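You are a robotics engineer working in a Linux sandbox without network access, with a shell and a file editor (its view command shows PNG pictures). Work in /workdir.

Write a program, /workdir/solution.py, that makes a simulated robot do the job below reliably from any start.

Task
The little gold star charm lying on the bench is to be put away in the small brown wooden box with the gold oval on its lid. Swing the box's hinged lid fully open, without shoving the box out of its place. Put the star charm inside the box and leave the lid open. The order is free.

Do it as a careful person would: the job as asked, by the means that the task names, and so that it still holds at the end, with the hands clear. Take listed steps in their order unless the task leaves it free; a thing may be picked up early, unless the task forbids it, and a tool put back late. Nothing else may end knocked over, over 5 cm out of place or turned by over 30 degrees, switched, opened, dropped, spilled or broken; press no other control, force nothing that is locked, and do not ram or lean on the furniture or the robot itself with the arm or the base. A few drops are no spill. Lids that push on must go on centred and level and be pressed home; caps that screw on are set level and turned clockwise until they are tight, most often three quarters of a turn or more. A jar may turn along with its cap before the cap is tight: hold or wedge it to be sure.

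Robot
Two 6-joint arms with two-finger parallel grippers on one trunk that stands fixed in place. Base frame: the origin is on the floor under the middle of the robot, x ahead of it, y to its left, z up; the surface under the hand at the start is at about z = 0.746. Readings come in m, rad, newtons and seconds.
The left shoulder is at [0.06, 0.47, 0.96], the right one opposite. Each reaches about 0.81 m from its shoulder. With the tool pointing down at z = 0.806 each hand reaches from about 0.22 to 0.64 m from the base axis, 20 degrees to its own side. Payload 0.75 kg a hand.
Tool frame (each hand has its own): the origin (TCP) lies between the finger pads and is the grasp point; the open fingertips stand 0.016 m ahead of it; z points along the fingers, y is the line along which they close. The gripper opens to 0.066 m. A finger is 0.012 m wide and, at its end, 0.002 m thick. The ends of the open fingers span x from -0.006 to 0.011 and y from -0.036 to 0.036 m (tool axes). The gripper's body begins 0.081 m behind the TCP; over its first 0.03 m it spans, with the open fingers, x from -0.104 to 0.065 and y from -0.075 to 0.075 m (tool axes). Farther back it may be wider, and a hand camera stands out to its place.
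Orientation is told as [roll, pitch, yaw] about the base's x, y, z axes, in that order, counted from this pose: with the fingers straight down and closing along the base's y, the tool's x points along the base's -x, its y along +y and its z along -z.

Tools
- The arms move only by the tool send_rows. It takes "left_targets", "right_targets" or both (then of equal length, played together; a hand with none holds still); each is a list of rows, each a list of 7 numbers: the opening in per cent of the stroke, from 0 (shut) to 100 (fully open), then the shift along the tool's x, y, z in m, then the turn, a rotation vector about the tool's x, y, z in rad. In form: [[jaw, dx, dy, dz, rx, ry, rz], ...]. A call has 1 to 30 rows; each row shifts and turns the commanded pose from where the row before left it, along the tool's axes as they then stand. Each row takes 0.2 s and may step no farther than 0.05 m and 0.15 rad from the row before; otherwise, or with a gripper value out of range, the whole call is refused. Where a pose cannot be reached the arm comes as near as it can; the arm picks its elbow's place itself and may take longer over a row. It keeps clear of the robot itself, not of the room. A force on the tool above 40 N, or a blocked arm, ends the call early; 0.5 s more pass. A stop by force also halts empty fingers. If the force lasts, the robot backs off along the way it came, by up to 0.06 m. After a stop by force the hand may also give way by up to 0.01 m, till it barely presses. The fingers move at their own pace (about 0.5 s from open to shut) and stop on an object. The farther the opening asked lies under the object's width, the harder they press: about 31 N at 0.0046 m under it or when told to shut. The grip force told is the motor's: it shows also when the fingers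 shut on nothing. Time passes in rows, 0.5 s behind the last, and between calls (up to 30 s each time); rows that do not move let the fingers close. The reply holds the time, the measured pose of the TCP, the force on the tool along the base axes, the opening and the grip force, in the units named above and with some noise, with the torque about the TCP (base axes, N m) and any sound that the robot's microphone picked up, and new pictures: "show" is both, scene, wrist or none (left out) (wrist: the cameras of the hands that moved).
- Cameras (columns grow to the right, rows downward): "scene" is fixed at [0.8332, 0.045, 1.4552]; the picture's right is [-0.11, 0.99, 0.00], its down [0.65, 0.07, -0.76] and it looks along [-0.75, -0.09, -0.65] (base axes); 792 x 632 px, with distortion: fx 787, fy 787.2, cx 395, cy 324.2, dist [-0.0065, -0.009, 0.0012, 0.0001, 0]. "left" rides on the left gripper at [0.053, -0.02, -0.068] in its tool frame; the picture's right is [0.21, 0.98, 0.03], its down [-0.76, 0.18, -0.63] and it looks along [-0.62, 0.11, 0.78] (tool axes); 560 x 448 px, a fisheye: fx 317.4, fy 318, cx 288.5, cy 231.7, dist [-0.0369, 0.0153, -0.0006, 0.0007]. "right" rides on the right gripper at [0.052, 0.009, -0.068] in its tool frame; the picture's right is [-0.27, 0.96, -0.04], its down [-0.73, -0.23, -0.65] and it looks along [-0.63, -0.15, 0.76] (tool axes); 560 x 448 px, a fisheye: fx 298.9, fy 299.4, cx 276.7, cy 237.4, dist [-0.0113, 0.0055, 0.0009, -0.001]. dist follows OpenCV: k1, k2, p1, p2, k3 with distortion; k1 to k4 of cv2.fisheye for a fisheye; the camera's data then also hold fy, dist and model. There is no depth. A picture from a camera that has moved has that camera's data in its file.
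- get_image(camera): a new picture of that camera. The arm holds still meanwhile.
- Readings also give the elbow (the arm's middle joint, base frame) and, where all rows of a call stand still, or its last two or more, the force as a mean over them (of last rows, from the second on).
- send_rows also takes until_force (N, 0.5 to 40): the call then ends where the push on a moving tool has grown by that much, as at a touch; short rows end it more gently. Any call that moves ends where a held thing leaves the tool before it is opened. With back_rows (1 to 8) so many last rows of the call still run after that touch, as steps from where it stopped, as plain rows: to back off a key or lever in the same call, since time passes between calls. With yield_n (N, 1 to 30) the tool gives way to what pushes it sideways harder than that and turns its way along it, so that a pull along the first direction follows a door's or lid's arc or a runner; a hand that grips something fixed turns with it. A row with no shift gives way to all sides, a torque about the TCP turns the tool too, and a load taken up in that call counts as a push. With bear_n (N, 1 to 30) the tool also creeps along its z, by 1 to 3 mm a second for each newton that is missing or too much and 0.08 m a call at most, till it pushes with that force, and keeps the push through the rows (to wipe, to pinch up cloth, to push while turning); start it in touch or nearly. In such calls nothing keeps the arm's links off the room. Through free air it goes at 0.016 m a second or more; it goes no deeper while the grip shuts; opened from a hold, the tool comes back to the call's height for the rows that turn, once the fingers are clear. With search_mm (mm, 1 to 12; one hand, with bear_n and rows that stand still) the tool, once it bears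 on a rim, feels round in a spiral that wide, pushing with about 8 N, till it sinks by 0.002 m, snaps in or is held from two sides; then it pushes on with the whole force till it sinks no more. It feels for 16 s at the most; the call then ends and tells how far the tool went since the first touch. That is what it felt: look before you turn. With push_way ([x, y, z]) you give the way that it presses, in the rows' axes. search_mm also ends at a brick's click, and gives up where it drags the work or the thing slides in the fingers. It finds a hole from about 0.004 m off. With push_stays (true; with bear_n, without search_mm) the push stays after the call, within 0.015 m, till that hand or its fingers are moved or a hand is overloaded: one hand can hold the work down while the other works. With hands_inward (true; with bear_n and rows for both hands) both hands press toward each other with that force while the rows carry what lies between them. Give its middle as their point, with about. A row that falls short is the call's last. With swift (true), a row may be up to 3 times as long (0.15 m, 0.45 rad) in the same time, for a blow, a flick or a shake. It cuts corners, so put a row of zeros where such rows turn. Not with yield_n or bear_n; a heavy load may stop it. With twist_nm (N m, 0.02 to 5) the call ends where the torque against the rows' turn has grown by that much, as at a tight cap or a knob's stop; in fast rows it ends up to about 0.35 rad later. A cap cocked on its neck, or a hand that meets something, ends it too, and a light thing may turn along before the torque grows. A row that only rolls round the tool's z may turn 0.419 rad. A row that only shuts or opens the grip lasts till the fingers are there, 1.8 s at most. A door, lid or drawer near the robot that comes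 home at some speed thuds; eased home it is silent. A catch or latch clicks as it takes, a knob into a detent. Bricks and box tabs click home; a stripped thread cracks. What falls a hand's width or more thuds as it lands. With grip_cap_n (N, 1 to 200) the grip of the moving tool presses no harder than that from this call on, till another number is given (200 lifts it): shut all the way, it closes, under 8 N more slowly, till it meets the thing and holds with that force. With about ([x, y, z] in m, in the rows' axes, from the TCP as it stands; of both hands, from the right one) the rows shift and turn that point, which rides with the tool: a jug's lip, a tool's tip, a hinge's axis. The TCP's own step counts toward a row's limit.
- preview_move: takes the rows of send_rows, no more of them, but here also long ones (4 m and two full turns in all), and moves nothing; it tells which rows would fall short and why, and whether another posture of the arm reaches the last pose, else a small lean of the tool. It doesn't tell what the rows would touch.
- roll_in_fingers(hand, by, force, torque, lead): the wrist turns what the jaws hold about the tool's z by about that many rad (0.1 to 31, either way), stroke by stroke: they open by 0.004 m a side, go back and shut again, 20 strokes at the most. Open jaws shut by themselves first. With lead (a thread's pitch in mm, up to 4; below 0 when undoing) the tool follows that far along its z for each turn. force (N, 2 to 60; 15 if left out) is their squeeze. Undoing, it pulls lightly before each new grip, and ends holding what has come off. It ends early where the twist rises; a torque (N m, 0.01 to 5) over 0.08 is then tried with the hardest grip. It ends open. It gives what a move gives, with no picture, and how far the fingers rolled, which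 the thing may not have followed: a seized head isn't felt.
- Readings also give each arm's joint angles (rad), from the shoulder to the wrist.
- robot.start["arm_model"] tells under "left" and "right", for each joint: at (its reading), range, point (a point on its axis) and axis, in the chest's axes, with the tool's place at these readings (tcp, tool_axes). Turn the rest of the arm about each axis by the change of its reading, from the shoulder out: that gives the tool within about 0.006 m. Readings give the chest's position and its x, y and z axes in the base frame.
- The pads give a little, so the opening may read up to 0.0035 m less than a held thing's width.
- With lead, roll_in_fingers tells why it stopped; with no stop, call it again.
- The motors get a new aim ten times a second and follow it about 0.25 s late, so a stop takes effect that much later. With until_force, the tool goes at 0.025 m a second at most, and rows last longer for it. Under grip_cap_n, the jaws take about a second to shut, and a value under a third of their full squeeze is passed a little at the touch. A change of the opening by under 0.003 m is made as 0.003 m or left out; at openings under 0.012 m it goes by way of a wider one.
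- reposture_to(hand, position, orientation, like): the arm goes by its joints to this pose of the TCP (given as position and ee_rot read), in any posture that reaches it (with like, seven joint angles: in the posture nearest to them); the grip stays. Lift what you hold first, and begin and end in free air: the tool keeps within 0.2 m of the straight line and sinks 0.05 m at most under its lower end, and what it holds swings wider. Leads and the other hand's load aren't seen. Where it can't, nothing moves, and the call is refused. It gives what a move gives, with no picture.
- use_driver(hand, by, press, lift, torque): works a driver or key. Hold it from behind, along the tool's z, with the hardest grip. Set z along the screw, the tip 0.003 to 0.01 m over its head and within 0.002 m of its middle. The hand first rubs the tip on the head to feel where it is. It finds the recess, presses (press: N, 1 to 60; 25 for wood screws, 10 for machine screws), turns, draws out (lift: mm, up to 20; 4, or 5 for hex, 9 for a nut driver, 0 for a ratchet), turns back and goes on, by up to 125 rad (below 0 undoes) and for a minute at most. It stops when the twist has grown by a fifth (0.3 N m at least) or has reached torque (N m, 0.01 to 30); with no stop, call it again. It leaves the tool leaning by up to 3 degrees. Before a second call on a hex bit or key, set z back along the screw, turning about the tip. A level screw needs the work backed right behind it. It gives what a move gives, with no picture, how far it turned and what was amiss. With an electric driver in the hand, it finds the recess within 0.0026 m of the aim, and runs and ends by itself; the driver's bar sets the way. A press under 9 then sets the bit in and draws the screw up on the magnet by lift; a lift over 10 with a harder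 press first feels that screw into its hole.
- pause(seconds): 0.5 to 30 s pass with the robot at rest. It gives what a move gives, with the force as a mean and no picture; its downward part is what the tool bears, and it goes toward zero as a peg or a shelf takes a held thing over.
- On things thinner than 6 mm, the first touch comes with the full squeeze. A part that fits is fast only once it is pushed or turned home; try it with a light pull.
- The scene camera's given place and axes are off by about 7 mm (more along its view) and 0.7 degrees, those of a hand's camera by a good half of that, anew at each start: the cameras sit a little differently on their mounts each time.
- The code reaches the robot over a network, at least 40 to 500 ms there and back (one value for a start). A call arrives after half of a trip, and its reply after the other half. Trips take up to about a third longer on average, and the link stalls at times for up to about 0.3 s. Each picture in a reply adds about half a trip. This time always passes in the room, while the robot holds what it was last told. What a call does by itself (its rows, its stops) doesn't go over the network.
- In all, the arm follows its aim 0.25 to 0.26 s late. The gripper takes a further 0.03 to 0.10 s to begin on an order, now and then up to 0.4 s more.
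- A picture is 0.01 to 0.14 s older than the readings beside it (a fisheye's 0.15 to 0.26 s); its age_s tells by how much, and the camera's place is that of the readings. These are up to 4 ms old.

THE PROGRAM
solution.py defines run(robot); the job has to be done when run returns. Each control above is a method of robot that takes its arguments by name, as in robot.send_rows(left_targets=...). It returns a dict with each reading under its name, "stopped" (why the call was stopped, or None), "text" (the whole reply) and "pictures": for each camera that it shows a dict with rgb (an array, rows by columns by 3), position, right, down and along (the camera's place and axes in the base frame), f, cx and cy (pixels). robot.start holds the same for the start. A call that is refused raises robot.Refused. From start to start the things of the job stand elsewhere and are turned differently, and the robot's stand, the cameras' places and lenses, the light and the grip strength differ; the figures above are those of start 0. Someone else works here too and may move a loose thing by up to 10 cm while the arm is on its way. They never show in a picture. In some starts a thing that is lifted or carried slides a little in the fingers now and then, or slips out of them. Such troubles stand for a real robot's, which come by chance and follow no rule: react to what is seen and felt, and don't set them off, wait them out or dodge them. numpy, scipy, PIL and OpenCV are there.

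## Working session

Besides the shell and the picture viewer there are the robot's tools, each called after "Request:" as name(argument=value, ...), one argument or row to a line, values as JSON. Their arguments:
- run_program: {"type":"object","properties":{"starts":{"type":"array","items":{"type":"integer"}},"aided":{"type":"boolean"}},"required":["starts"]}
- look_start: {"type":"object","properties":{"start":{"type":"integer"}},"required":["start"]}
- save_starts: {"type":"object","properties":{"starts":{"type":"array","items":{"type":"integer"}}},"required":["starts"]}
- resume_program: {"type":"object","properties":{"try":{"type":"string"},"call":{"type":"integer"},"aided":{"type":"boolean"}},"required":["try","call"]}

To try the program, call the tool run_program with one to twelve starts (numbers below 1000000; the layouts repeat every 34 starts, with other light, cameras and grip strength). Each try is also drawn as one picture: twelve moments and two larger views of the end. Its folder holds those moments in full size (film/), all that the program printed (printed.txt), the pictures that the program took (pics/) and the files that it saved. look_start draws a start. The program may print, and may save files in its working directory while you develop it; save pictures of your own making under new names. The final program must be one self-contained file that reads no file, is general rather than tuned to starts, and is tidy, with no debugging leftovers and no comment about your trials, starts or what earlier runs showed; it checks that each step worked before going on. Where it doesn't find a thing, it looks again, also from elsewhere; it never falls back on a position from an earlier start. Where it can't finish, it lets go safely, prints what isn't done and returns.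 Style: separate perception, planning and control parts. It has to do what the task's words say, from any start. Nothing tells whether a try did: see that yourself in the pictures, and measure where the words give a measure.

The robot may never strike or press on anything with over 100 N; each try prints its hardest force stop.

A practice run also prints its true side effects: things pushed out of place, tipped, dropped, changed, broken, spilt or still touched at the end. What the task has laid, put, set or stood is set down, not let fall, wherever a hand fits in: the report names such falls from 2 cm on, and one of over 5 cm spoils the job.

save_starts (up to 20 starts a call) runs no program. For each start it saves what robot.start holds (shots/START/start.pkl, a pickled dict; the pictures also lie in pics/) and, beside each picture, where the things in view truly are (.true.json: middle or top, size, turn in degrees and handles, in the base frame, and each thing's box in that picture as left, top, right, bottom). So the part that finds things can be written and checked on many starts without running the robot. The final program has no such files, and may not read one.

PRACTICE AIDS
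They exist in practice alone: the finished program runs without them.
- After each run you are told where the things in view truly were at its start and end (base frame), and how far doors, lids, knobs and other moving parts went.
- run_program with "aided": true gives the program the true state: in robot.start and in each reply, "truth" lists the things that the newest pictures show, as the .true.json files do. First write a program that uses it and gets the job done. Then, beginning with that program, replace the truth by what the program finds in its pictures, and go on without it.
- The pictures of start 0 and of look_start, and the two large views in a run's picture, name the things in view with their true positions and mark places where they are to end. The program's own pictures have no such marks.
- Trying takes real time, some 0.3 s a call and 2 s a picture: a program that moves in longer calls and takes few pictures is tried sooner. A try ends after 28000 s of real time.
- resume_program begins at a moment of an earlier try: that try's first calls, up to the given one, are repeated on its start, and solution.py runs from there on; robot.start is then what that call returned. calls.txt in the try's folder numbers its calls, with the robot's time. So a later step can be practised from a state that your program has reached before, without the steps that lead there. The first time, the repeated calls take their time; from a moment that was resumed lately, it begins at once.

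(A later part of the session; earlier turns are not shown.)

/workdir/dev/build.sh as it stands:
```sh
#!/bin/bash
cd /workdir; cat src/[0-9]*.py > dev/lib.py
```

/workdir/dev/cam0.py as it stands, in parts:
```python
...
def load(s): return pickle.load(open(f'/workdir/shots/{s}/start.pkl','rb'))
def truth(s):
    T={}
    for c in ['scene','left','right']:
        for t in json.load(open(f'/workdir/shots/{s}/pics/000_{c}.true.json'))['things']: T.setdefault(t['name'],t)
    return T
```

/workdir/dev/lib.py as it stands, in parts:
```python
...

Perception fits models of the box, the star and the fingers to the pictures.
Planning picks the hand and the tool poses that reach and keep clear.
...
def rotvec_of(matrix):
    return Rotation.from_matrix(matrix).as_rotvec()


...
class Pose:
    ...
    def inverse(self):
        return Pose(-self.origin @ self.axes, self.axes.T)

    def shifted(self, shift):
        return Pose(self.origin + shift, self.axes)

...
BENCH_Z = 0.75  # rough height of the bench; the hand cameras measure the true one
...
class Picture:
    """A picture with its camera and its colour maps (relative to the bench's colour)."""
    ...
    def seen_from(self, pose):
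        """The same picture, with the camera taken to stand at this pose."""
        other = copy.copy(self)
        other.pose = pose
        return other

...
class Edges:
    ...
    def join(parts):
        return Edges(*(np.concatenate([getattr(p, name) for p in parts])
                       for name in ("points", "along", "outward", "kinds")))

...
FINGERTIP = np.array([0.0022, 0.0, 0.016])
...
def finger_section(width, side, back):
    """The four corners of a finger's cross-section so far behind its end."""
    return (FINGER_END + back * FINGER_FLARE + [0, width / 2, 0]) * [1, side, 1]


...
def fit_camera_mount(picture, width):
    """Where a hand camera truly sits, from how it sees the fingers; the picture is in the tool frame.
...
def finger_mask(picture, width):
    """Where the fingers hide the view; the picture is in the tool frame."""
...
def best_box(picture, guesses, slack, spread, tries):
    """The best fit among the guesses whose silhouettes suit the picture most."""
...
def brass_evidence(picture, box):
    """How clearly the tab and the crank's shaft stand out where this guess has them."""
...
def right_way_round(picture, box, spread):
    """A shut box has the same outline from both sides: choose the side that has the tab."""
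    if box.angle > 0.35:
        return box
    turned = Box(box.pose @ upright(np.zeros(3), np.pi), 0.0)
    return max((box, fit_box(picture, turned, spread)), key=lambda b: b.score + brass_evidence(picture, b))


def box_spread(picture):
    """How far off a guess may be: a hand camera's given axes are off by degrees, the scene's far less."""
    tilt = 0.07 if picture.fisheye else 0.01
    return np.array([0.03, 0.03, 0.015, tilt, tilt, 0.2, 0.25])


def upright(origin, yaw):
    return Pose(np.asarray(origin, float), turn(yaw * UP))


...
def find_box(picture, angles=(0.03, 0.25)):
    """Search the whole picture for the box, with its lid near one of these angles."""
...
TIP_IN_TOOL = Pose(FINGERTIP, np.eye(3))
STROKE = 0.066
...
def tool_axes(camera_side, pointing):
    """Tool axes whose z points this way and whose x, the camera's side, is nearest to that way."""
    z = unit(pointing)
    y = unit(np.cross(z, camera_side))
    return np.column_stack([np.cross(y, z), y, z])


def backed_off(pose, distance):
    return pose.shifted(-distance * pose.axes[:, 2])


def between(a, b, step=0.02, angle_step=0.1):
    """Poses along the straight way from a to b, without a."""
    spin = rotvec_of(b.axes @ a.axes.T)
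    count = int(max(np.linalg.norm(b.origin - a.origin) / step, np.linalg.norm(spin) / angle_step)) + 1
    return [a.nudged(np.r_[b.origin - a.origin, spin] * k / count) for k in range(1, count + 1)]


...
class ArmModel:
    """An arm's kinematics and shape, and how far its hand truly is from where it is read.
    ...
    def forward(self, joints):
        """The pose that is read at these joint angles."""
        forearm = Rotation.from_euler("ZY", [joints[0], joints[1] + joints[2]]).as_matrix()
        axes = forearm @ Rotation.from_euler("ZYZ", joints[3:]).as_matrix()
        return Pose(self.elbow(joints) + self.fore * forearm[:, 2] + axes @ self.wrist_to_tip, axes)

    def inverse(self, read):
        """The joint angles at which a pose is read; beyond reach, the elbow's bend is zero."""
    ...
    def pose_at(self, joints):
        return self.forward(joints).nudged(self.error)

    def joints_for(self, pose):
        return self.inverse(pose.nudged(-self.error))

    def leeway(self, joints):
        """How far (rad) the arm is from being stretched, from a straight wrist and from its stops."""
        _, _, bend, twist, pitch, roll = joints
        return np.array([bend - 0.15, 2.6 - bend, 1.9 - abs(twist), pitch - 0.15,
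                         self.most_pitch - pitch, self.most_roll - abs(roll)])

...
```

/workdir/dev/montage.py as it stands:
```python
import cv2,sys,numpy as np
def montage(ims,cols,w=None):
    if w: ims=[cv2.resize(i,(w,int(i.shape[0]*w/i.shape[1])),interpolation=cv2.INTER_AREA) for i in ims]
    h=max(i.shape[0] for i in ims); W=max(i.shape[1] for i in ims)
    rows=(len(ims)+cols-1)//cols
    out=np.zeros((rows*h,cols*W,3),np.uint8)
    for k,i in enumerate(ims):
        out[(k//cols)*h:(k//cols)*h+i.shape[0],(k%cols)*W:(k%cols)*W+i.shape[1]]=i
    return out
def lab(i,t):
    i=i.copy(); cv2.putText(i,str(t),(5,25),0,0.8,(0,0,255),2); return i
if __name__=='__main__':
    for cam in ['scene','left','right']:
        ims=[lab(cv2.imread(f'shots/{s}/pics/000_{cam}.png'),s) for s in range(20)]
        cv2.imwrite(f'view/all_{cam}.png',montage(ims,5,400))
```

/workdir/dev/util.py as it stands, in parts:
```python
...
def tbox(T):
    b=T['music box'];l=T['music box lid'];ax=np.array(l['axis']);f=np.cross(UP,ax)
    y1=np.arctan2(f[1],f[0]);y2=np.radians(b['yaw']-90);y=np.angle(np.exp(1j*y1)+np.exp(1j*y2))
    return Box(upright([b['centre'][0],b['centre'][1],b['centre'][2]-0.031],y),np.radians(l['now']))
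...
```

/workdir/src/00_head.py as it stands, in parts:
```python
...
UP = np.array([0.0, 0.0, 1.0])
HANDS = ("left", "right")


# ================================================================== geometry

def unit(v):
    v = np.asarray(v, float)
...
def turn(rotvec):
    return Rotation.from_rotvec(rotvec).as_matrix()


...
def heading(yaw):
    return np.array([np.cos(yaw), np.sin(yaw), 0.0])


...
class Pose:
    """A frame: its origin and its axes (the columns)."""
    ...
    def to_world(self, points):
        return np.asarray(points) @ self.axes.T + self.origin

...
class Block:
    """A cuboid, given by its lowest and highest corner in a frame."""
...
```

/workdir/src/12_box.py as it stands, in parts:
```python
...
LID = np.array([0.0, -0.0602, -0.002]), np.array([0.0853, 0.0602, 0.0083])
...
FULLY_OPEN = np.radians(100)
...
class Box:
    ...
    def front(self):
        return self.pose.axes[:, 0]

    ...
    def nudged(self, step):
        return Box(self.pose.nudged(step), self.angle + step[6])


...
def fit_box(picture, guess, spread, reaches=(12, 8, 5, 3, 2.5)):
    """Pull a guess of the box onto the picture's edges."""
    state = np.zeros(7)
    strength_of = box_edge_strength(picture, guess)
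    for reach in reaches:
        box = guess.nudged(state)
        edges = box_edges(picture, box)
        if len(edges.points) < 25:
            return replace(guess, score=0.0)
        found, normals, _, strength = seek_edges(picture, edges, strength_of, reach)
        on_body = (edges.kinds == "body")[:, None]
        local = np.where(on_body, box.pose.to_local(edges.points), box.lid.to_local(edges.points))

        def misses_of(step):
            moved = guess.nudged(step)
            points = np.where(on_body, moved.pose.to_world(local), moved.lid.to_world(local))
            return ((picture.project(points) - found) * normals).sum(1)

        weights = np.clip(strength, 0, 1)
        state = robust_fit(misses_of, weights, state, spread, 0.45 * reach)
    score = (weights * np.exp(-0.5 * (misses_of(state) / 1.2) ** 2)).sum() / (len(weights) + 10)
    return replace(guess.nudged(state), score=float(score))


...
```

```bash
cd /workdir && python3 - <<'E'
s=open('src/12_box.py').read()
s=s.replace('''    return replace(guess.nudged(state), score=float(score))
''','''    box = guess.nudged(state)
    return replace(box, score=float(score + min(0.0, box.angle + 0.03)))
''')
open('src/12_box.py','w').write(s)
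E
cat > src/21_plan.py <<'E'
# ---- what is in the way

WORLD = Pose(np.zeros(3), np.eye(3))
PLATFORM = Block(WORLD, np.array([-0.3, -0.62, 0.7]), np.array([0.19, 0.62, 0.838]))  # the robot's own
CRANK_SWEEP = np.array([0.04, -0.024, 0.006]), np.array([0.078, 0.024, 0.04])
WALL, FLOOR = 0.005, 0.03
FIGURE = np.array([-0.013, -0.015, FLOOR]), np.array([0.013, 0.015, 0.057])  # stands in the box's middle


def surroundings(box):
    bench = Block(WORLD, np.array([0.15, -2, 0]), np.array([2, 2, box.pose.origin[2]]))
    return [bench, PLATFORM]


def obstacles_with(box):
    blocks = box.blocks()
    return surroundings(box) + [blocks["body"], blocks["lid"], Block(box.pose, *CRANK_SWEEP)]


def crowding(clearance, wanted):
    return np.inf if clearance < 0 else 3 * max(0.0, 1 - clearance / wanted) ** 2


def lowness(model, pose, bench_z):
    """A cost for carrying the hand's bulk low over the back of the bench, where other things stand."""
    x, _, z = pose.to_world(model.bulk).T
    return float(3 * (np.clip((x - 0.38) / 0.08, 0, 1) * np.clip((bench_z + 0.15 - z) / 0.06, 0, None) ** 2).max())


def cheapest(options, rough_cost, extra_cost):
    """The option whose two costs add up least, and that sum; the extra one is slow to work out."""
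    best, least = None, np.inf
    for cost, option in sorted(((rough_cost(o), o) for o in options), key=lambda pair: pair[0]):
        if cost >= least:
            break
        cost += extra_cost(option)
        if cost < least:
            best, least = option, cost
    return best, least


def leaning_axes(leans, headings=12, rolls=8):
    """Tool axes that point down with these leans, all around and rolled every way."""
    for lean in leans:
        for way, roll in itertools.product(range(headings if lean else 1), range(rolls)):
            yield (turn(lean * heading(2 * np.pi * way / headings))
                   @ tool_axes(heading(2 * np.pi * roll / rolls), -UP))


def lean_of(pose):
    return float(np.arccos(np.clip(-pose.axes[2, 2], -1, 1)))


# ---- ways through the air

def rest_pose(model):
    side = np.sign(model.shoulder[1])
    return Pose(np.array([0.37, 0.44 * side, BENCH_Z + 0.29]), tool_axes([-1, 0, 0], -UP))


def plan_view(model, target, distance, obstacles):
    """A pose whose fingers point at the target from this far, so that the camera sees it between them."""
    poses = (backed_off(Pose(target, axes), distance) for axes in leaning_axes((0, 0.2, 0.4, 0.6, 0.8)))
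    return cheapest(poses, lambda pose: model.strain(pose) + 3 * lean_of(pose) ** 2 + 0.2 * pose.axes[0, 0],
                    lambda pose: crowding(model.clearance(pose, STROKE, obstacles) - 0.01, 0.03))[0]


def plan_route(model, start, goal, width, obstacles):
    """Joint angles that lead from one pose to another, arching over what is in the way; None if none do."""
    a, b = model.joints_for(start), model.joints_for(goal)
    share = np.linspace(0, 1, int(np.abs(b - a).max() / 0.08) + 10)[1:, None]
    wanted = min(0.03, *(model.clearance(pose, width, obstacles) - 0.003 for pose in (start, goal)))
    best, most = None, min(wanted, 0.0) - 0.002
    for arch in (0, 0.08, 0.16, 0.28, 0.42):
        way = a + share * (b - a) + arch * np.sqrt(np.abs(np.sin(np.pi * share))) * [0, -1, 0, 0, 0.3, 0]
        clearance = min(model.clearance(model.pose_at(joints), width, obstacles) for joints in way)
        if clearance >= wanted:
            return way
        if clearance > most:
            best, most = way, clearance
    return best


# ---- the lid

PINCH = np.array([0.0915, 0.0, 0.002])  # in the lid's frame: the tab swivels between the pads here
TAB_OPENING = 0.036
APPROACH = 0.05


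@dataclass(frozen=True)
class TabGrip:
    """A pinch on the tab's two sides, which lets the tab swivel as the lid rises."""
    hand: str
    camera_side: int  # 1: the camera is on the box's front side
    slant: float      # of the jaws against the hinge
    lean_shut: float  # of the hand toward the box's front, with the lid shut ...
    lean_open: float  # ... and fully open

    def pose(self, box, angle):
        lid = replace(box, angle=angle).lid
        lean = self.lean_shut + (self.lean_open - self.lean_shut) * angle / FULLY_OPEN
        axes = lid.axes @ turn([self.slant, 0, 0]) @ turn([0, lean + angle, 0])
        axes = axes @ tool_axes([self.camera_side, 0, 0], -UP)
        return Pose(lid.to_world(PINCH) + axes @ [0.0015 * self.camera_side, 0, 0.003], axes)

    def awkwardness(self):
        return 25 * self.slant ** 2 + 1.5 * (self.lean_shut - 0.45) ** 2 + 0.5 * (self.camera_side < 0)


def tab_grips(hands, turns):
    for hand, side, slant, lean, by in itertools.product(hands, (1, -1), (0, -0.15, 0.15, -0.3, 0.3),
                                                         (0.15, 0.3, 0.45, 0.6, 0.8, 1.0), turns):
        yield TabGrip(hand, side, slant, lean, lean - by)


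def plan_swing(models, box):
    """The grip with which one hand can swing the lid from where it is to its stop."""
    angles = np.linspace(box.angle, FULLY_OPEN, 5)

    def stages(grip):
        on_arc = [(angle, grip.pose(box, angle)) for angle in angles]
        return on_arc + [(angle, backed_off(pose, APPROACH / 2)) for angle, pose in (on_arc[0], on_arc[-1])]

    def strain(grip):
        return (max(models[grip.hand].strain(pose) for _, pose in stages(grip))
                + grip.awkwardness() + 0.5 * (grip.lean_open + 0.4) ** 2)

    def tightness(grip):
        model = models[grip.hand]
        return max(crowding(model.clearance(pose, TAB_OPENING, surroundings(box)), 0.02)
                   + lowness(model, pose, box.pose.origin[2]) for _, pose in stages(grip))

    return cheapest(tab_grips(models, (-0.6, -0.3, 0, 0.3, 0.6, 0.9)), strain, tightness)[0]


def hold_pose(box, along, axes):
    """Shut fingertips set on the lid just in front of the hinge, where pressing holds the box but not the lid."""
    corners = (np.vstack([finger_section(0, side, 0) for side in (-1, 1)]) - FINGERTIP) @ axes.T
    weights = np.exp(-corners[:, 2] / 0.0005)
    return Pose(box.lid.to_world([0.01, along, LID[1][2]]) - weights @ corners / weights.sum(), axes)


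def plan_unlatch(models, box):
    """A grip on the tab for one hand and a hold (place along the hinge, axes) for the other."""
    bench_z = box.pose.origin[2]

    def cost_at(model, pose, width):
        cost = max(model.strain(pose), model.strain(backed_off(pose, APPROACH)))
        if np.isfinite(cost):
            cost += crowding(model.clearance(pose, width, surroundings(box)), 0.02) + lowness(model, pose, bench_z)
        return cost

    pairs = []
    for lifter, holder in (HANDS, HANDS[::-1]):
        grips, holds = [], []
        for grip in tab_grips([lifter], [0]):
            pose = grip.pose(box, 0)
            grips.append((cost_at(models[lifter], pose, TAB_OPENING) + grip.awkwardness(), grip,
                          models[lifter].blocks(pose, TAB_OPENING)))
        for along, axes in itertools.product((-0.02, 0, 0.02), leaning_axes((0, 0.2, 0.4, 0.6, 0.8, 1.0))):
            pose = hold_pose(box, along, axes)
            holds.append((cost_at(models[holder], pose, 0) + 2 * lean_of(pose) ** 2 + 20 * abs(along),
                          (along, axes), pose))
        pairs += itertools.product(*([o for o in options if np.isfinite(o[0])] for options in (grips, holds)))

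    def closeness(pair):
        (_, grip, blocks), (_, _, pose) = pair
        return crowding(models[other_hand(grip.hand)].clearance(pose, 0, blocks) - 0.005, 0.03)

    pair, _ = cheapest(pairs, lambda pair: pair[0][0] + pair[1][0], closeness)
    return pair and (pair[0][1], pair[1][1])


E
python3 - <<'E'
s=open('/workdir/src/00_head.py').read()
s=s.replace('''HANDS = ("left", "right")
''','''HANDS = ("left", "right")


def other_hand(hand):
    return HANDS[1 - HANDS.index(hand)]
''')
open('/workdir/src/00_head.py','w').write(s)
E
bash dev/build.sh; cat > dev/p1.py <<'E'
from util import *
for s in range(20):
    st=load(s);box=tbox(truth(s));M={h:ArmModel(st,h,np.array([.052,0,-.068])) for h in HANDS}
    t=time.time();g=plan_swing(M,box);t1=time.time();u=plan_unlatch(M,replace(box,angle=0));t2=time.time()
    f=lambda g: g and (g.hand[0],g.camera_side,g.slant,g.lean_shut,round(g.lean_open,2))
    ex=''
    if u:
        m=M[other_hand(u[0].hand)];p=hold_pose(box,*u[1]);ex=(u[1][0],round(np.degrees(lean_of(p))),m.joints_for(p)[2:],round(m.clearance(p,0,M[u[0].hand].blocks(u[0].pose(box,0),.036)),3))
    print(s,box.pose.origin[:2],round(np.degrees(np.arctan2(box.front[1],box.front[0]))),f(g),'|',u and f(u[0]),*ex,round(t1-t,1),round(t2-t1,1))
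E
python3 dev/p1.py
```

```text
0 [0.28 0.13] -8 ('l', 1, 0, 0.15, -0.45) | ('l', -1, 0, 0.3, 0.3) 0 34 [ 0.77 -0.58  0.94  0.12] 0.024 0.5 2.5
1 [0.33 0.  ] 8 ('l', -1, 0, 0.15, -0.45) | ('l', -1, -0.15, 0.3, 0.3) 0 34 [ 1.27 -0.71  0.99  0.15] 0.032 0.5 2.6
2 [ 0.35 -0.  ] -128 ('r', 1, 0, 0.3, 0.3) | ('r', -1, 0.15, 0.45, 0.45) 0 23 [ 1.05 -0.44  1.08  0.16] 0.026 0.5 4.9
3 [0.3  0.15] 89 ('l', 1, 0, 0.15, -0.15) | ('l', -1, 0, 0.6, 0.6) 0 23 [ 0.74 -0.07  0.92  0.44] 0.034 0.5 1.1
4 [ 0.34 -0.03] -8 ('r', 1, 0, 0.15, -0.45) | ('r', -1, 0.15, 0.3, 0.3) 0 34 [ 1.13  0.69  1.04 -0.1 ] 0.034 0.5 2.3
5 [0.36 0.14] -120 ('l', 1, 0, 0.45, -0.45) | ('r', 1, 0, 0.6, 0.6) 0 23 [ 1.54 -0.49  0.97 -1.85] 0.021 0.5 3.5
6 [0.32 0.18] -45 ('l', -1, 0, 0.15, -0.15) | ('l', -1, 0, 0.45, 0.45) -0.02 34 [ 0.55 -0.2   0.79 -0.96] 0.006 0.5 1.2
7 [0.37 0.2 ] -66 ('l', -1, 0, 0.3, 0.0) | ('r', 1, 0.3, 0.6, 0.6) 0 23 [ 1.77 -0.51  0.93 -0.92] 0.027 0.5 1.1
8 [0.38 0.21] -80 ('l', 1, 0, 0.15, -0.45) | ('r', 1, 0.15, 0.8, 0.8) 0.02 11 [ 1.66 -0.25  0.94 -1.12] 0.033 0.5 0.9
9 [0.3  0.08] 166 ('l', 1, 0, 0.3, 0.0) | ('l', -1, 0, 0.3, 0.3) 0.02 34 [ 0.96  0.66  1.04 -0.19] 0.028 0.5 4.6
10 [0.37 0.14] -157 ('l', 1, 0, 0.45, -0.15) | ('r', 1, -0.15, 0.6, 0.6) -0.02 23 [ 1.51 -0.48  1.   -1.85] 0.03 0.5 2.5
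11 [ 0.3  -0.06] 63 ('l', 1, 0, 0.3, 0.6) | ('l', 1, -0.15, 0.6, 0.6) 0 34 [1.71 0.82 0.85 1.76] 0.03 0.5 6.3
12 [0.37 0.13] 106 ('l', 1, 0, 0.3, 0.0) | ('l', -1, 0, 0.3, 0.3) 0.02 34 [ 1.08 -0.04  0.5   0.32] 0.031 0.5 1.6
13 [ 0.39 -0.03] -38 ('r', 1, 0, 0.15, 0.15) | ('r', -1, 0, 0.3, 0.3) 0 34 [1.4  0.67 0.54 0.72] 0.035 0.5 1.8
14 [0.42 0.  ] 44 None | ('l', -1, -0.15, 0.3, 0.3) 0 34 [ 1.42 -0.64  0.48 -0.03] 0.029 0.5 1.6
15 [ 0.4  -0.02] -83 ('r', 1, 0, 0.15, 0.45) | ('r', -1, 0, 0.3, 0.3) 0 34 [ 1.27 -0.67  0.7   0.44] 0.034 0.6 3.6
16 [0.39 0.1 ] 149 ('l', 1, 0, 0.15, 0.15) | ('l', -1, 0, 0.45, 0.45) 0.02 34 [ 0.87  0.53  0.81 -0.21] 0.032 0.5 2.5
17 [0.31 0.1 ] -38 ('l', -1, 0, 0.15, -0.15) | ('r', -1, 0.15, 0.3, 0.3) 0.02 34 [ 2.   -1.09  0.49  0.2 ] 0.032 0.5 4.4
18 [0.3  0.01] 1 ('l', 1, 0, 0.15, -0.45) | ('l', -1, 0, 0.15, 0.15) 0 34 [ 1.24 -0.7   1.05  0.19] 0.021 0.5 3.0
19 [0.31 0.15] 104 ('l', 1, 0, 0.15, -0.15) | ('l', -1, 0, 0.3, 0.3) 0 34 [ 0.94  0.43  0.68 -1.54] 0.032 0.5 1.3
```

```bash
cd /workdir && python3 - <<'E'
s=open('src/21_plan.py').read()
s=s.replace('''        lid = replace(box, angle=angle).lid
        lean = self.lean_shut + (self.lean_open - self.lean_shut) * angle / FULLY_OPEN
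        axes = lid.axes @ turn([self.slant, 0, 0]) @ turn([0, lean + angle, 0])
        axes = axes @ tool_axes([self.camera_side, 0, 0], -UP)
        return Pose(lid.to_world(PINCH) + axes @ [0.0015 * self.camera_side, 0, 0.003], axes)
''','''        lean = self.lean_shut + (self.lean_open - self.lean_shut) * angle / FULLY_OPEN
        axes = box.pose.axes @ turn([self.slant, 0, 0]) @ turn([0, lean, 0]) @ tool_axes([self.camera_side, 0, 0], -UP)
        return Pose(replace(box, angle=angle).lid.to_world(PINCH) + axes @ [0.0015 * self.camera_side, 0, 0.003], axes)
''')
open('src/21_plan.py','w').write(s)
E
cat > src/30_arm.py <<'E'
# =================================================================== control

# Per joint: how far the aim has to lead it to move it up or down, the least move worth making, its stiffness.
LEAD_UP = np.array([0.003, 0.011, 0.007, 0.004, 0.004, 0.003])
LEAD_DOWN = np.array([-0.003, -0.024, -0.008, -0.004, -0.004, -0.004])
LEAST_MOVE = np.array([0.001, 0.001, 0.002, 0.003, 0.003, 0.012])
STIFFNESS = np.array([43, 265, 227, 78, 37, 10.4])


class Setback(Exception):
    """A step has not worked."""


class Arm:
    """Moves one soft arm accurately, by leading each joint by what its friction takes."""

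    def __init__(self, robot, hand):
        self.robot, self.hand = robot, hand
        picture = Picture(robot.start["pictures"][hand])
        self._read(robot.start)
        self.camera, self.camera_score = self._fit_camera(picture)
        self.model = ArmModel(robot.start, hand, self.camera.origin)
        self.opening = self.width
        self.aim = self.joints
        self.offset, self.play = (LEAD_UP + LEAD_DOWN) / 2, (LEAD_UP - LEAD_DOWN) / 2
        self.last_way = np.zeros(6)

    @property
    def joints(self):
        return self.model.inverse(self.reading)

    @property
    def pose(self):
        return self.reading.nudged(self.model.error)

    def blocks(self):
        return self.model.blocks(self.pose, self.width)

    def _read(self, reply):
        axes = Rotation.from_euler("xyz", reply[self.hand + "_ee_rot"]).as_matrix() @ np.diag([-1.0, 1.0, -1.0])
        self.reading = Pose(np.array(reply[self.hand + "_position"]), axes) @ TIP_IN_TOOL
        self.width = reply[self.hand + "_width"]

    def _fit_camera(self, picture):
        return fit_camera_mount(picture.seen_from(TIP_IN_TOOL @ self.reading.inverse() @ picture.pose), self.width)

    def _send(self, aims, **options):
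        """Lead the joints through these aims and let them come to rest; False if the move was cut short."""
        tools = [self.model.forward(aim) @ TIP_IN_TOOL.inverse() for aim in [self.aim, *aims, aims[-1]]]
        tools = tools[:1] + [pose for a, b in zip(tools, tools[1:]) for pose in between(a, b, 0.049, 0.149)]
        steps = [a.inverse() @ b for a, b in zip(tools, tools[1:])]
        jaw = min(100.0, 100 * self.opening / STROKE)
        rows = [np.r_[jaw, step.origin, rotvec_of(step.axes)].tolist() for step in steps]
        for first in range(0, len(rows), 30):
            reply = self.robot.send_rows(**{self.hand + "_targets": rows[first:first + 30]}, **options)
            self._read(reply)
            if reply["stopped"] or "out of reach" in reply["text"]:
                self.aim, self.last_way = self.joints, np.zeros(6)
                return False
        self.aim = aims[-1]
        return True

    def follow(self, route, free=True):
        """Go through these joint angles. A free move, touching nothing, also tells the joints' friction."""
        start = reached = self.joints
        aim, way, aims = self.aim, np.zeros(6), []
        for joints in route:
            moves = np.abs(joints - reached) > LEAST_MOVE
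            way = np.where(moves, np.sign(joints - reached), way)
            reached = np.where(moves, joints, reached)
            aim = np.where(moves, joints + self.offset + way * self.play, aim)
            aims.append(aim)
        done = self._send(aims)
        if done and free:
            self._learn_friction(way, np.abs(reached - start).max() < 0.1)
        return done

    def _learn_friction(self, way, short):
        surplus = (self.aim - self.joints - self.offset - way * self.play) * np.abs(way)
        turned_back = short & (way * self.last_way < 0)
        usual = (LEAD_UP - LEAD_DOWN) / 2
        play = np.clip(self.play + turned_back * way * surplus / 2, 0.5 * usual, 2 * usual)
        self.offset = self.offset + surplus - way * (play - self.play)
        self.play, self.last_way = play, np.where(way == 0, self.last_way, way)

    def glide(self, poses, step=0.01, free=True):
        """Go in straight lines through these poses, by this much in each row."""
        stops = [self.pose, *poses]
        route = [self.model.joints_for(pose) for a, b in zip(stops, stops[1:]) for pose in between(a, b, step, 0.06)]
        least = min(0.0, self.model.leeway(self.joints).min())
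        if min(self.model.leeway(joints).min() for joints in route) < least:
            raise Setback(f"the {self.hand} hand cannot reach that far")
        return self.follow(route, free)

    def settle(self, pose, tolerance=0.001):
        for _ in range(5):
            off = self.pose.inverse() @ pose
            if np.abs(off.origin).max() < tolerance and np.linalg.norm(rotvec_of(off.axes)) < 0.03:
                return
            self.glide([pose])

    def travel(self, goal, obstacles):
        route = plan_route(self.model, self.pose, goal, max(self.width, self.opening), obstacles)
        if route is None or not self.follow(route):
            raise Setback(f"the {self.hand} hand finds no free way")

    def push(self, joints, force):
        """Let the joints' springs bear with this force (N) at the fingertips, were the arm at these angles."""
        tip = self.model.forward(joints).origin
        torques = np.array([self.model.forward(joints + step).origin - tip for step in 1e-4 * np.eye(6)]) @ force / 1e-4
        strain = torques / STIFFNESS
        aim = joints + self.offset + strain + np.clip(strain, -self.play, self.play)
        return self._send(np.linspace(self.aim, aim, int(np.abs(aim - self.aim).max() / 0.015) + 2)[1:])

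    def set_jaws(self, opening, force=200):
        self.opening = opening
        self._send([self.aim], grip_cap_n=force)

    def look(self):
        picture = Picture(self.robot.get_image(camera=self.hand)["pictures"][self.hand])
        picture.hidden = finger_mask(picture.seen_from(self.camera), self.width)
        return picture.seen_from(self.pose @ TIP_IN_TOOL.inverse() @ self.camera)


E
cat > dev/wrap.py <<'E'


# ------------------------------------------------ development wrapper
import pickle,traceback,sys,time
LOG=[];OUT=open('out.txt','w');ARMS={}
np.set_printoptions(suppress=True,linewidth=220,precision=1)
def say(*a): print(*a,file=OUT,flush=True)
def things(r): return {x['name']:x for x in (r.get('truth') or [])}
def tstr(r):
    T=things(r);ex=''
    if 'music box lid' in T: ex+=f" lid {T['music box lid']['now']}"
    if 'music box' in T: ex+=f" box {T['music box']['centre']} {T['music box']['yaw']} t{T['music box']['tilt']}"
    if 'star charm' in T: ex+=f" star {T['star charm']['centre']} t{T['star charm']['tilt']}"
    return ex
def caller():
    n=[];f=sys._getframe(2)
    while f and f.f_code.co_name not in('run','main','real_run'):
        if f.f_code.co_name not in ('_send','follow','dsend','dfollow'): n.append(f.f_code.co_name)
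        f=f.f_back
    return '<'.join(n[:3])
class Spy:
    def __init__(s,r): s.r=r;s.start=r.start;s.Refused=r.Refused
    def __getattr__(s,n):
        def f(**kw):
            r=getattr(s.r,n)(**kw);LOG.append(dict(call=n,kw=kw,r=r,tag=caller()))
            odd=[k for k in r if ' ' in k and not k.startswith(('left_','right_','chest'))]
            if r.get('stopped') or odd or 'sound' in r: say('   !!',len(LOG),r.get('stopped'),[(k,r[k]) for k in odd],r.get('sound'))
            return r
        return f
_s,_f,_l=Arm._send,Arm.follow,Arm.look
def dsend(s,aims,**kw):
    ok=_s(s,aims,**kw);e=LOG[-1];e.update(h=s.hand,aim=s.aim,q=s.joints,pose=(s.pose.origin,s.pose.axes));r=e['r']
    g=s.__dict__.pop('goal',None)
    say(len(LOG),s.hand[0],e['tag'],'at',s.pose.origin*1e3,'' if g is None else f'miss {(s.reading.origin-s.model.forward(g).origin)*1e3}','w',round(s.width*1e3,1),'F',np.array(r[s.hand+'_force']).round(0),tstr(r))
    return ok
def dfollow(s,route,free=True): s.goal=route[-1];return _f(s,route,free)
def dlook(s,*a,**k):
    p=_l(s,*a,**k);LOG[-1].update(h=s.hand,cam=(p.pose.origin,p.pose.axes),mount=(s.camera.origin,s.camera.axes),width=s.width,hidden=p.hidden.astype(bool),pose=(s.pose.origin,s.pose.axes));return p
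Arm._send,Arm.follow,Arm.look=dsend,dfollow,dlook
real_run=run
def run(robot):
    t=time.process_time()
    try: real_run(Spy(robot))
    except Exception: say(traceback.format_exc());print('EXC')
    finally:
        say('cpu',round(time.process_time()-t,1));pickle.dump(dict(start=robot.start,log=LOG),open('log.pkl','wb'))
E
cat > dev/e6.py <<'E'
class Job:
    def __init__(s,robot):
        s.robot=robot;s.arms={h:Arm(robot,h) for h in HANDS};s.models={h:a.model for h,a in s.arms.items()}
        s.box=find_box(Picture(robot.start['pictures']['scene']))
        s.box=replace(s.box,pose=upright(s.box.pose.origin,np.arctan2(s.box.front[1],s.box.front[0])))
    def obst(s,a): return obstacles_with(s.box)+s.arms[other_hand(a.hand)].blocks()
    def sight(s,a,flip=False,use=True):
        box=s.box;p=a.look()
        b=best_box(p,[box.nudged(np.array([0,0,dz,0,0,y,0])) for y in (-.08,0,.08) for dz in (-.012,0,.012)],0.05,box_spread(p),4)
        if flip: b=right_way_round(p,b,box_spread(p));say('ev',brass_evidence(p,b),b.front@box.front)
        true=box.pose@b.pose.inverse()@a.pose
        e=np.r_[true.origin-a.reading.origin,rotvec_of(true.axes@a.reading.axes.T)]
        say('   sight',len(LOG),a.hand,round(b.score,2),e[:3]*1e3,np.degrees(e[3:]),'lid',np.degrees(b.angle).round(1))
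        if use: a.model.error=e
        return b
def run(robot):
    J=Job(robot);A=J.arms
    for a in A.values(): a.travel(rest_pose(a.model),J.obst(a))
    for a in A.values():
        a.travel(plan_view(a.model,J.box.pose.to_world([0,0,0.07]),0.11,J.obst(a)),J.obst(a));J.sight(a,True)
        a.travel(rest_pose(a.model),J.obst(a))
    box=J.box
    grip,hold=plan_unlatch(J.models,box);say(grip,hold[0])
    L,H=A[grip.hand],A[other_hand(grip.hand)]
    hp=hold_pose(replace(box,angle=0),*hold)
    H.opening=0.03;H.travel(backed_off(hp,APPROACH).shifted(0.01*UP),J.obst(H));J.sight(H)
    H.opening=0;H.settle(hp.shifted(0.006*UP));J.sight(H);H.settle(hp.shifted(0.004*UP))
    H.glide([hp.shifted(-0.003*UP)],0.002,False);hq=H.joints
    H.push(hq,-5*UP+0.7*box.front)
    gp=grip.pose(box,0)
    L.opening=TAB_OPENING;L.travel(backed_off(gp,APPROACH),J.obst(L));J.sight(L)
    L.settle(backed_off(gp,0.018),0.002);J.sight(L);L.settle(backed_off(gp,0.012));L.glide([gp],0.004)
    L.set_jaws(0,15);lq=L.joints
    for F in range(1,16):
        P=min(6+2*F,22);H.push(hq,-P*UP+0.3*P*box.front)
        L.push(lq,F*UP)
        if L.pose.origin[2]-gp.origin[2]>0.006: break
    J.sight(L,use=False);J.sight(H,use=False)
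    H.push(H.joints,-1*UP);H.glide([H.pose.shifted(0.02*UP)],0.005)
    L.glide([grip.pose(box,0.2)],0.004,False)
    J.sight(L,use=False)
    L.set_jaws(TAB_OPENING);L.glide([backed_off(L.pose,0.03)])
E
bash dev/build.sh; python3 dev/p1.py | cut -d'|' -f1 | sed -n '15p'; cat dev/lib.py dev/e6.py dev/wrap.py > solution.py
```

```text
14 [0.42 0.  ] 44 ('l', -1, -0.15, 0.15, 0.15) 
```

Request:
run_program(
  starts=[3,10],
  aided=true,
)

```text
start 3: the program ran to its end; ended at 98 s after 62 calls; force stops 0; side effects: the hand isn't clear of music box lid; picture: runs/007_start3/film.png
truly, at the start (base frame, m): music box lid middle [0.303, 0.152, 0.822], turned to -0.0 degrees (shut 0.0, open 100.0); star charm middle [0.348, -0.269, 0.757], turned 166.0 degrees; music box middle [0.303, 0.152, 0.785], turned 179.0 degrees; music box crank middle [0.287, 0.214, 0.784], turned to 0.5 degrees (shut 0.0, open 360.0); brush washer key middle [0.46, -0.222, 0.782], slid to -0.0 (shut 0.0, open 0.002); nail drill switch middle [0.454, 0.29, 0.784], slid to 0.0 (shut 0.0, open 0.008); nail drill middle [0.456, 0.287, 0.767], turned -52.0 degrees; nail polish cap middle [0.554, 0.239, 0.809], turned -56.0 degrees; brush washer mat middle [0.528, -0.227, 0.788], turned to -0.0 degrees (shut 0.0, open 360.0); brush washer middle [0.514, -0.226, 0.793], turned -94.0 degrees; gel brush middle [0.579, 0.373, 0.834], turned -94.0 degrees; make-up brush middle [0.537, -0.097, 0.764], turned -4.0 degrees; make-up brush middle [0.54, -0.056, 0.764], turned 9.0 degrees; make-up brush middle [0.535, -0.127, 0.764], turned -4.0 degrees; bangle middle [0.545, 0.033, 0.763], turned -85.0 degrees; nail drill bit middle [0.511, 0.218, 0.765], turned to 0.0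 degrees (shut 0.0, open 360.0)
truly, at the end (base frame, m): music box lid middle [0.301, 0.152, 0.822], turned to -0.0 degrees (shut 0.0, open 100.0); star charm middle [0.348, -0.269, 0.757], turned 166.0 degrees; music box middle [0.301, 0.151, 0.785], turned 177.0 degrees; music box crank middle [0.294, 0.214, 0.77], turned to 55.1 degrees (shut 0.0, open 360.0); nail drill switch middle [0.454, 0.29, 0.784], slid to 0.0 (shut 0.0, open 0.008); nail drill middle [0.456, 0.287, 0.767], turned -52.0 degrees; nail drill bit middle [0.511, 0.218, 0.765], turned to 0.0 degrees (shut 0.0, open 360.0); ring middle [0.523, 0.089, 0.761], turned -85.0 degrees; nail polish cap middle [0.554, 0.239, 0.809], turned -56.0 degrees; ring dish middle [0.544, 0.05, 0.76], turned -85.0 degrees; nail polish bottle middle [0.554, 0.239, 0.778], turned -56.0 degrees; loose nail tip middle [0.495, 0.383, 0.757], turned 44.0 degrees; bangle middle [0.545, 0.033, 0.763], turned -85.0 degrees; ring middle [0.559, 0.092, 0.762], turned -85.0 degrees; felt cleaning pad middle [0.564, 0.152, 0.767]; loose nail tip middle [0.526, 0.36, 0.757], turned -74.0 degrees
truly, parts that move: music box lid turns from 0 (shut) to 100 (open) degrees: -0 at the start, -0 to 0.1 on the way, -0 at the end; music box crank turns from 0 (shut) to 360 (open) degrees: 0.5 at the start, 0.5 to 55.1 on the way, 55.1 at the end; brush washer key slides from 0 (shut) to 2 (open) mm: -0 at the start, -0 to -0 on the way, -0 at the end; nail drill switch slides from 0 (shut) to 8 (open) mm: 0 at the start, 0 to 0 on the way, 0 at the end; brush washer mat turns from 0 (shut) to 360 (open) degrees: -0 at the start, -0 to -0 on the way, -0 at the end; nail drill bit turns from 0 (shut) to 360 (open) degrees: 0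 at the start, 0 to 0 on the way, 0 at the end; bag sealer arm turns from 0 (shut) to 18 (open) degrees: -0 at the start, -0 to -0 on the way, -0 at the end

start 10: the program ran to its end; ended at 100 s after 55 calls; force stops 0; side effects: none; picture: runs/007_start10/film.png
truly, at the start (base frame, m): music box lid middle [0.368, 0.142, 0.822], turned to -0.0 degrees (shut 0.0, open 100.0); star charm middle [0.377, -0.09, 0.757], turned 3.0 degrees; music box middle [0.368, 0.142, 0.785], turned -67.0 degrees; music box crank middle [0.317, 0.102, 0.784], turned to 0.5 degrees (shut 0.0, open 360.0); brush washer key middle [0.466, -0.205, 0.782], slid to -0.0 (shut 0.0, open 0.002); make-up brush middle [0.512, -0.038, 0.764], turned 2.0 degrees; make-up brush middle [0.532, -0.074, 0.764], turned 1.0 degrees; bangle middle [0.54, 0.054, 0.763], turned -89.0 degrees; make-up brush middle [0.532, -0.104, 0.764], turned 1.0 degrees; ring dish middle [0.539, 0.071, 0.76], turned -89.0 degrees; brush washer mat middle [0.534, -0.204, 0.787], turned to -0.0 degrees (shut 0.0, open 360.0); brush washer middle [0.52, -0.204, 0.792], turned -89.0 degrees; nail drill switch middle [0.437, 0.296, 0.784], slid to 0.0 (shut 0.0, open 0.008); nail polish cap middle [0.51, 0.323, 0.809], turned -39.0 degrees; nail polish cap middle [0.53, 0.234, 0.809], turned -33.0 degrees; nail drill middle [0.439, 0.292, 0.767], turned -66.0 degrees
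truly, at the end (base frame, m): music box lid middle [0.363, 0.138, 0.822], turned to -0.0 degrees (shut 0.0, open 100.0); star charm middle [0.377, -0.09, 0.757], turned 3.0 degrees; music box middle [0.363, 0.138, 0.785], turned -69.0 degrees; music box crank middle [0.311, 0.1, 0.783], turned to 2.0 degrees (shut 0.0, open 360.0); ring middle [0.52, 0.112, 0.761], turned -89.0 degrees; nail polish cap middle [0.53, 0.234, 0.809], turned -33.0 degrees; nail drill switch middle [0.437, 0.296, 0.784], slid to 0.0 (shut 0.0, open 0.008); nail drill middle [0.439, 0.292, 0.767], turned -66.0 degrees; ring dish middle [0.539, 0.071, 0.76], turned -89.0 degrees; ring middle [0.559, 0.113, 0.762], turned -89.0 degrees; bangle middle [0.54, 0.054, 0.763], turned -89.0 degrees; nail polish cap middle [0.51, 0.323, 0.809], turned -39.0 degrees; nail polish bottle middle [0.51, 0.323, 0.777], turned -39.0 degrees; make-up brush middle [0.512, -0.038, 0.764], turned 2.0 degrees; dust collector switch middle [0.628, 0.207, 0.785], slid to 0.0 (shut 0.0, open 0.008); make-up brush middle [0.532, -0.074, 0.764], turned 1.0 degrees
truly, parts that move: music box lid turns from 0 (shut) to 100 (open) degrees: -0 at the start, -0 to -0 on the way, -0 at the end; music box crank turns from 0 (shut) to 360 (open) degrees: 0.5 at the start, 0.5 to 2 on the way, 2 at the end; brush washer key slides from 0 (shut) to 2 (open) mm: -0 at the start, -0 to -0 on the way, -0 at the end; brush washer mat turns from 0 (shut) to 360 (open) degrees: -0 at the start, -0 to -0 on the way, -0 at the end; nail drill switch slides from 0 (shut) to 8 (open) mm: 0 at the start, 0 to 0 on the way, 0 at the end; bag sealer arm turns from 0 (shut) to 18 (open) degrees: -0 at the start, -0 to -0 on the way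, -0 at the end; nail drill bit turns from 0 (shut) to 360 (open) degrees: 0 at the start, 0 to 0 on the way, 0 at the end; dust collector switch slides from 0 (shut) to 8 (open) mm: 0 at the start, 0 to 0 on the way, 0 at the end
```

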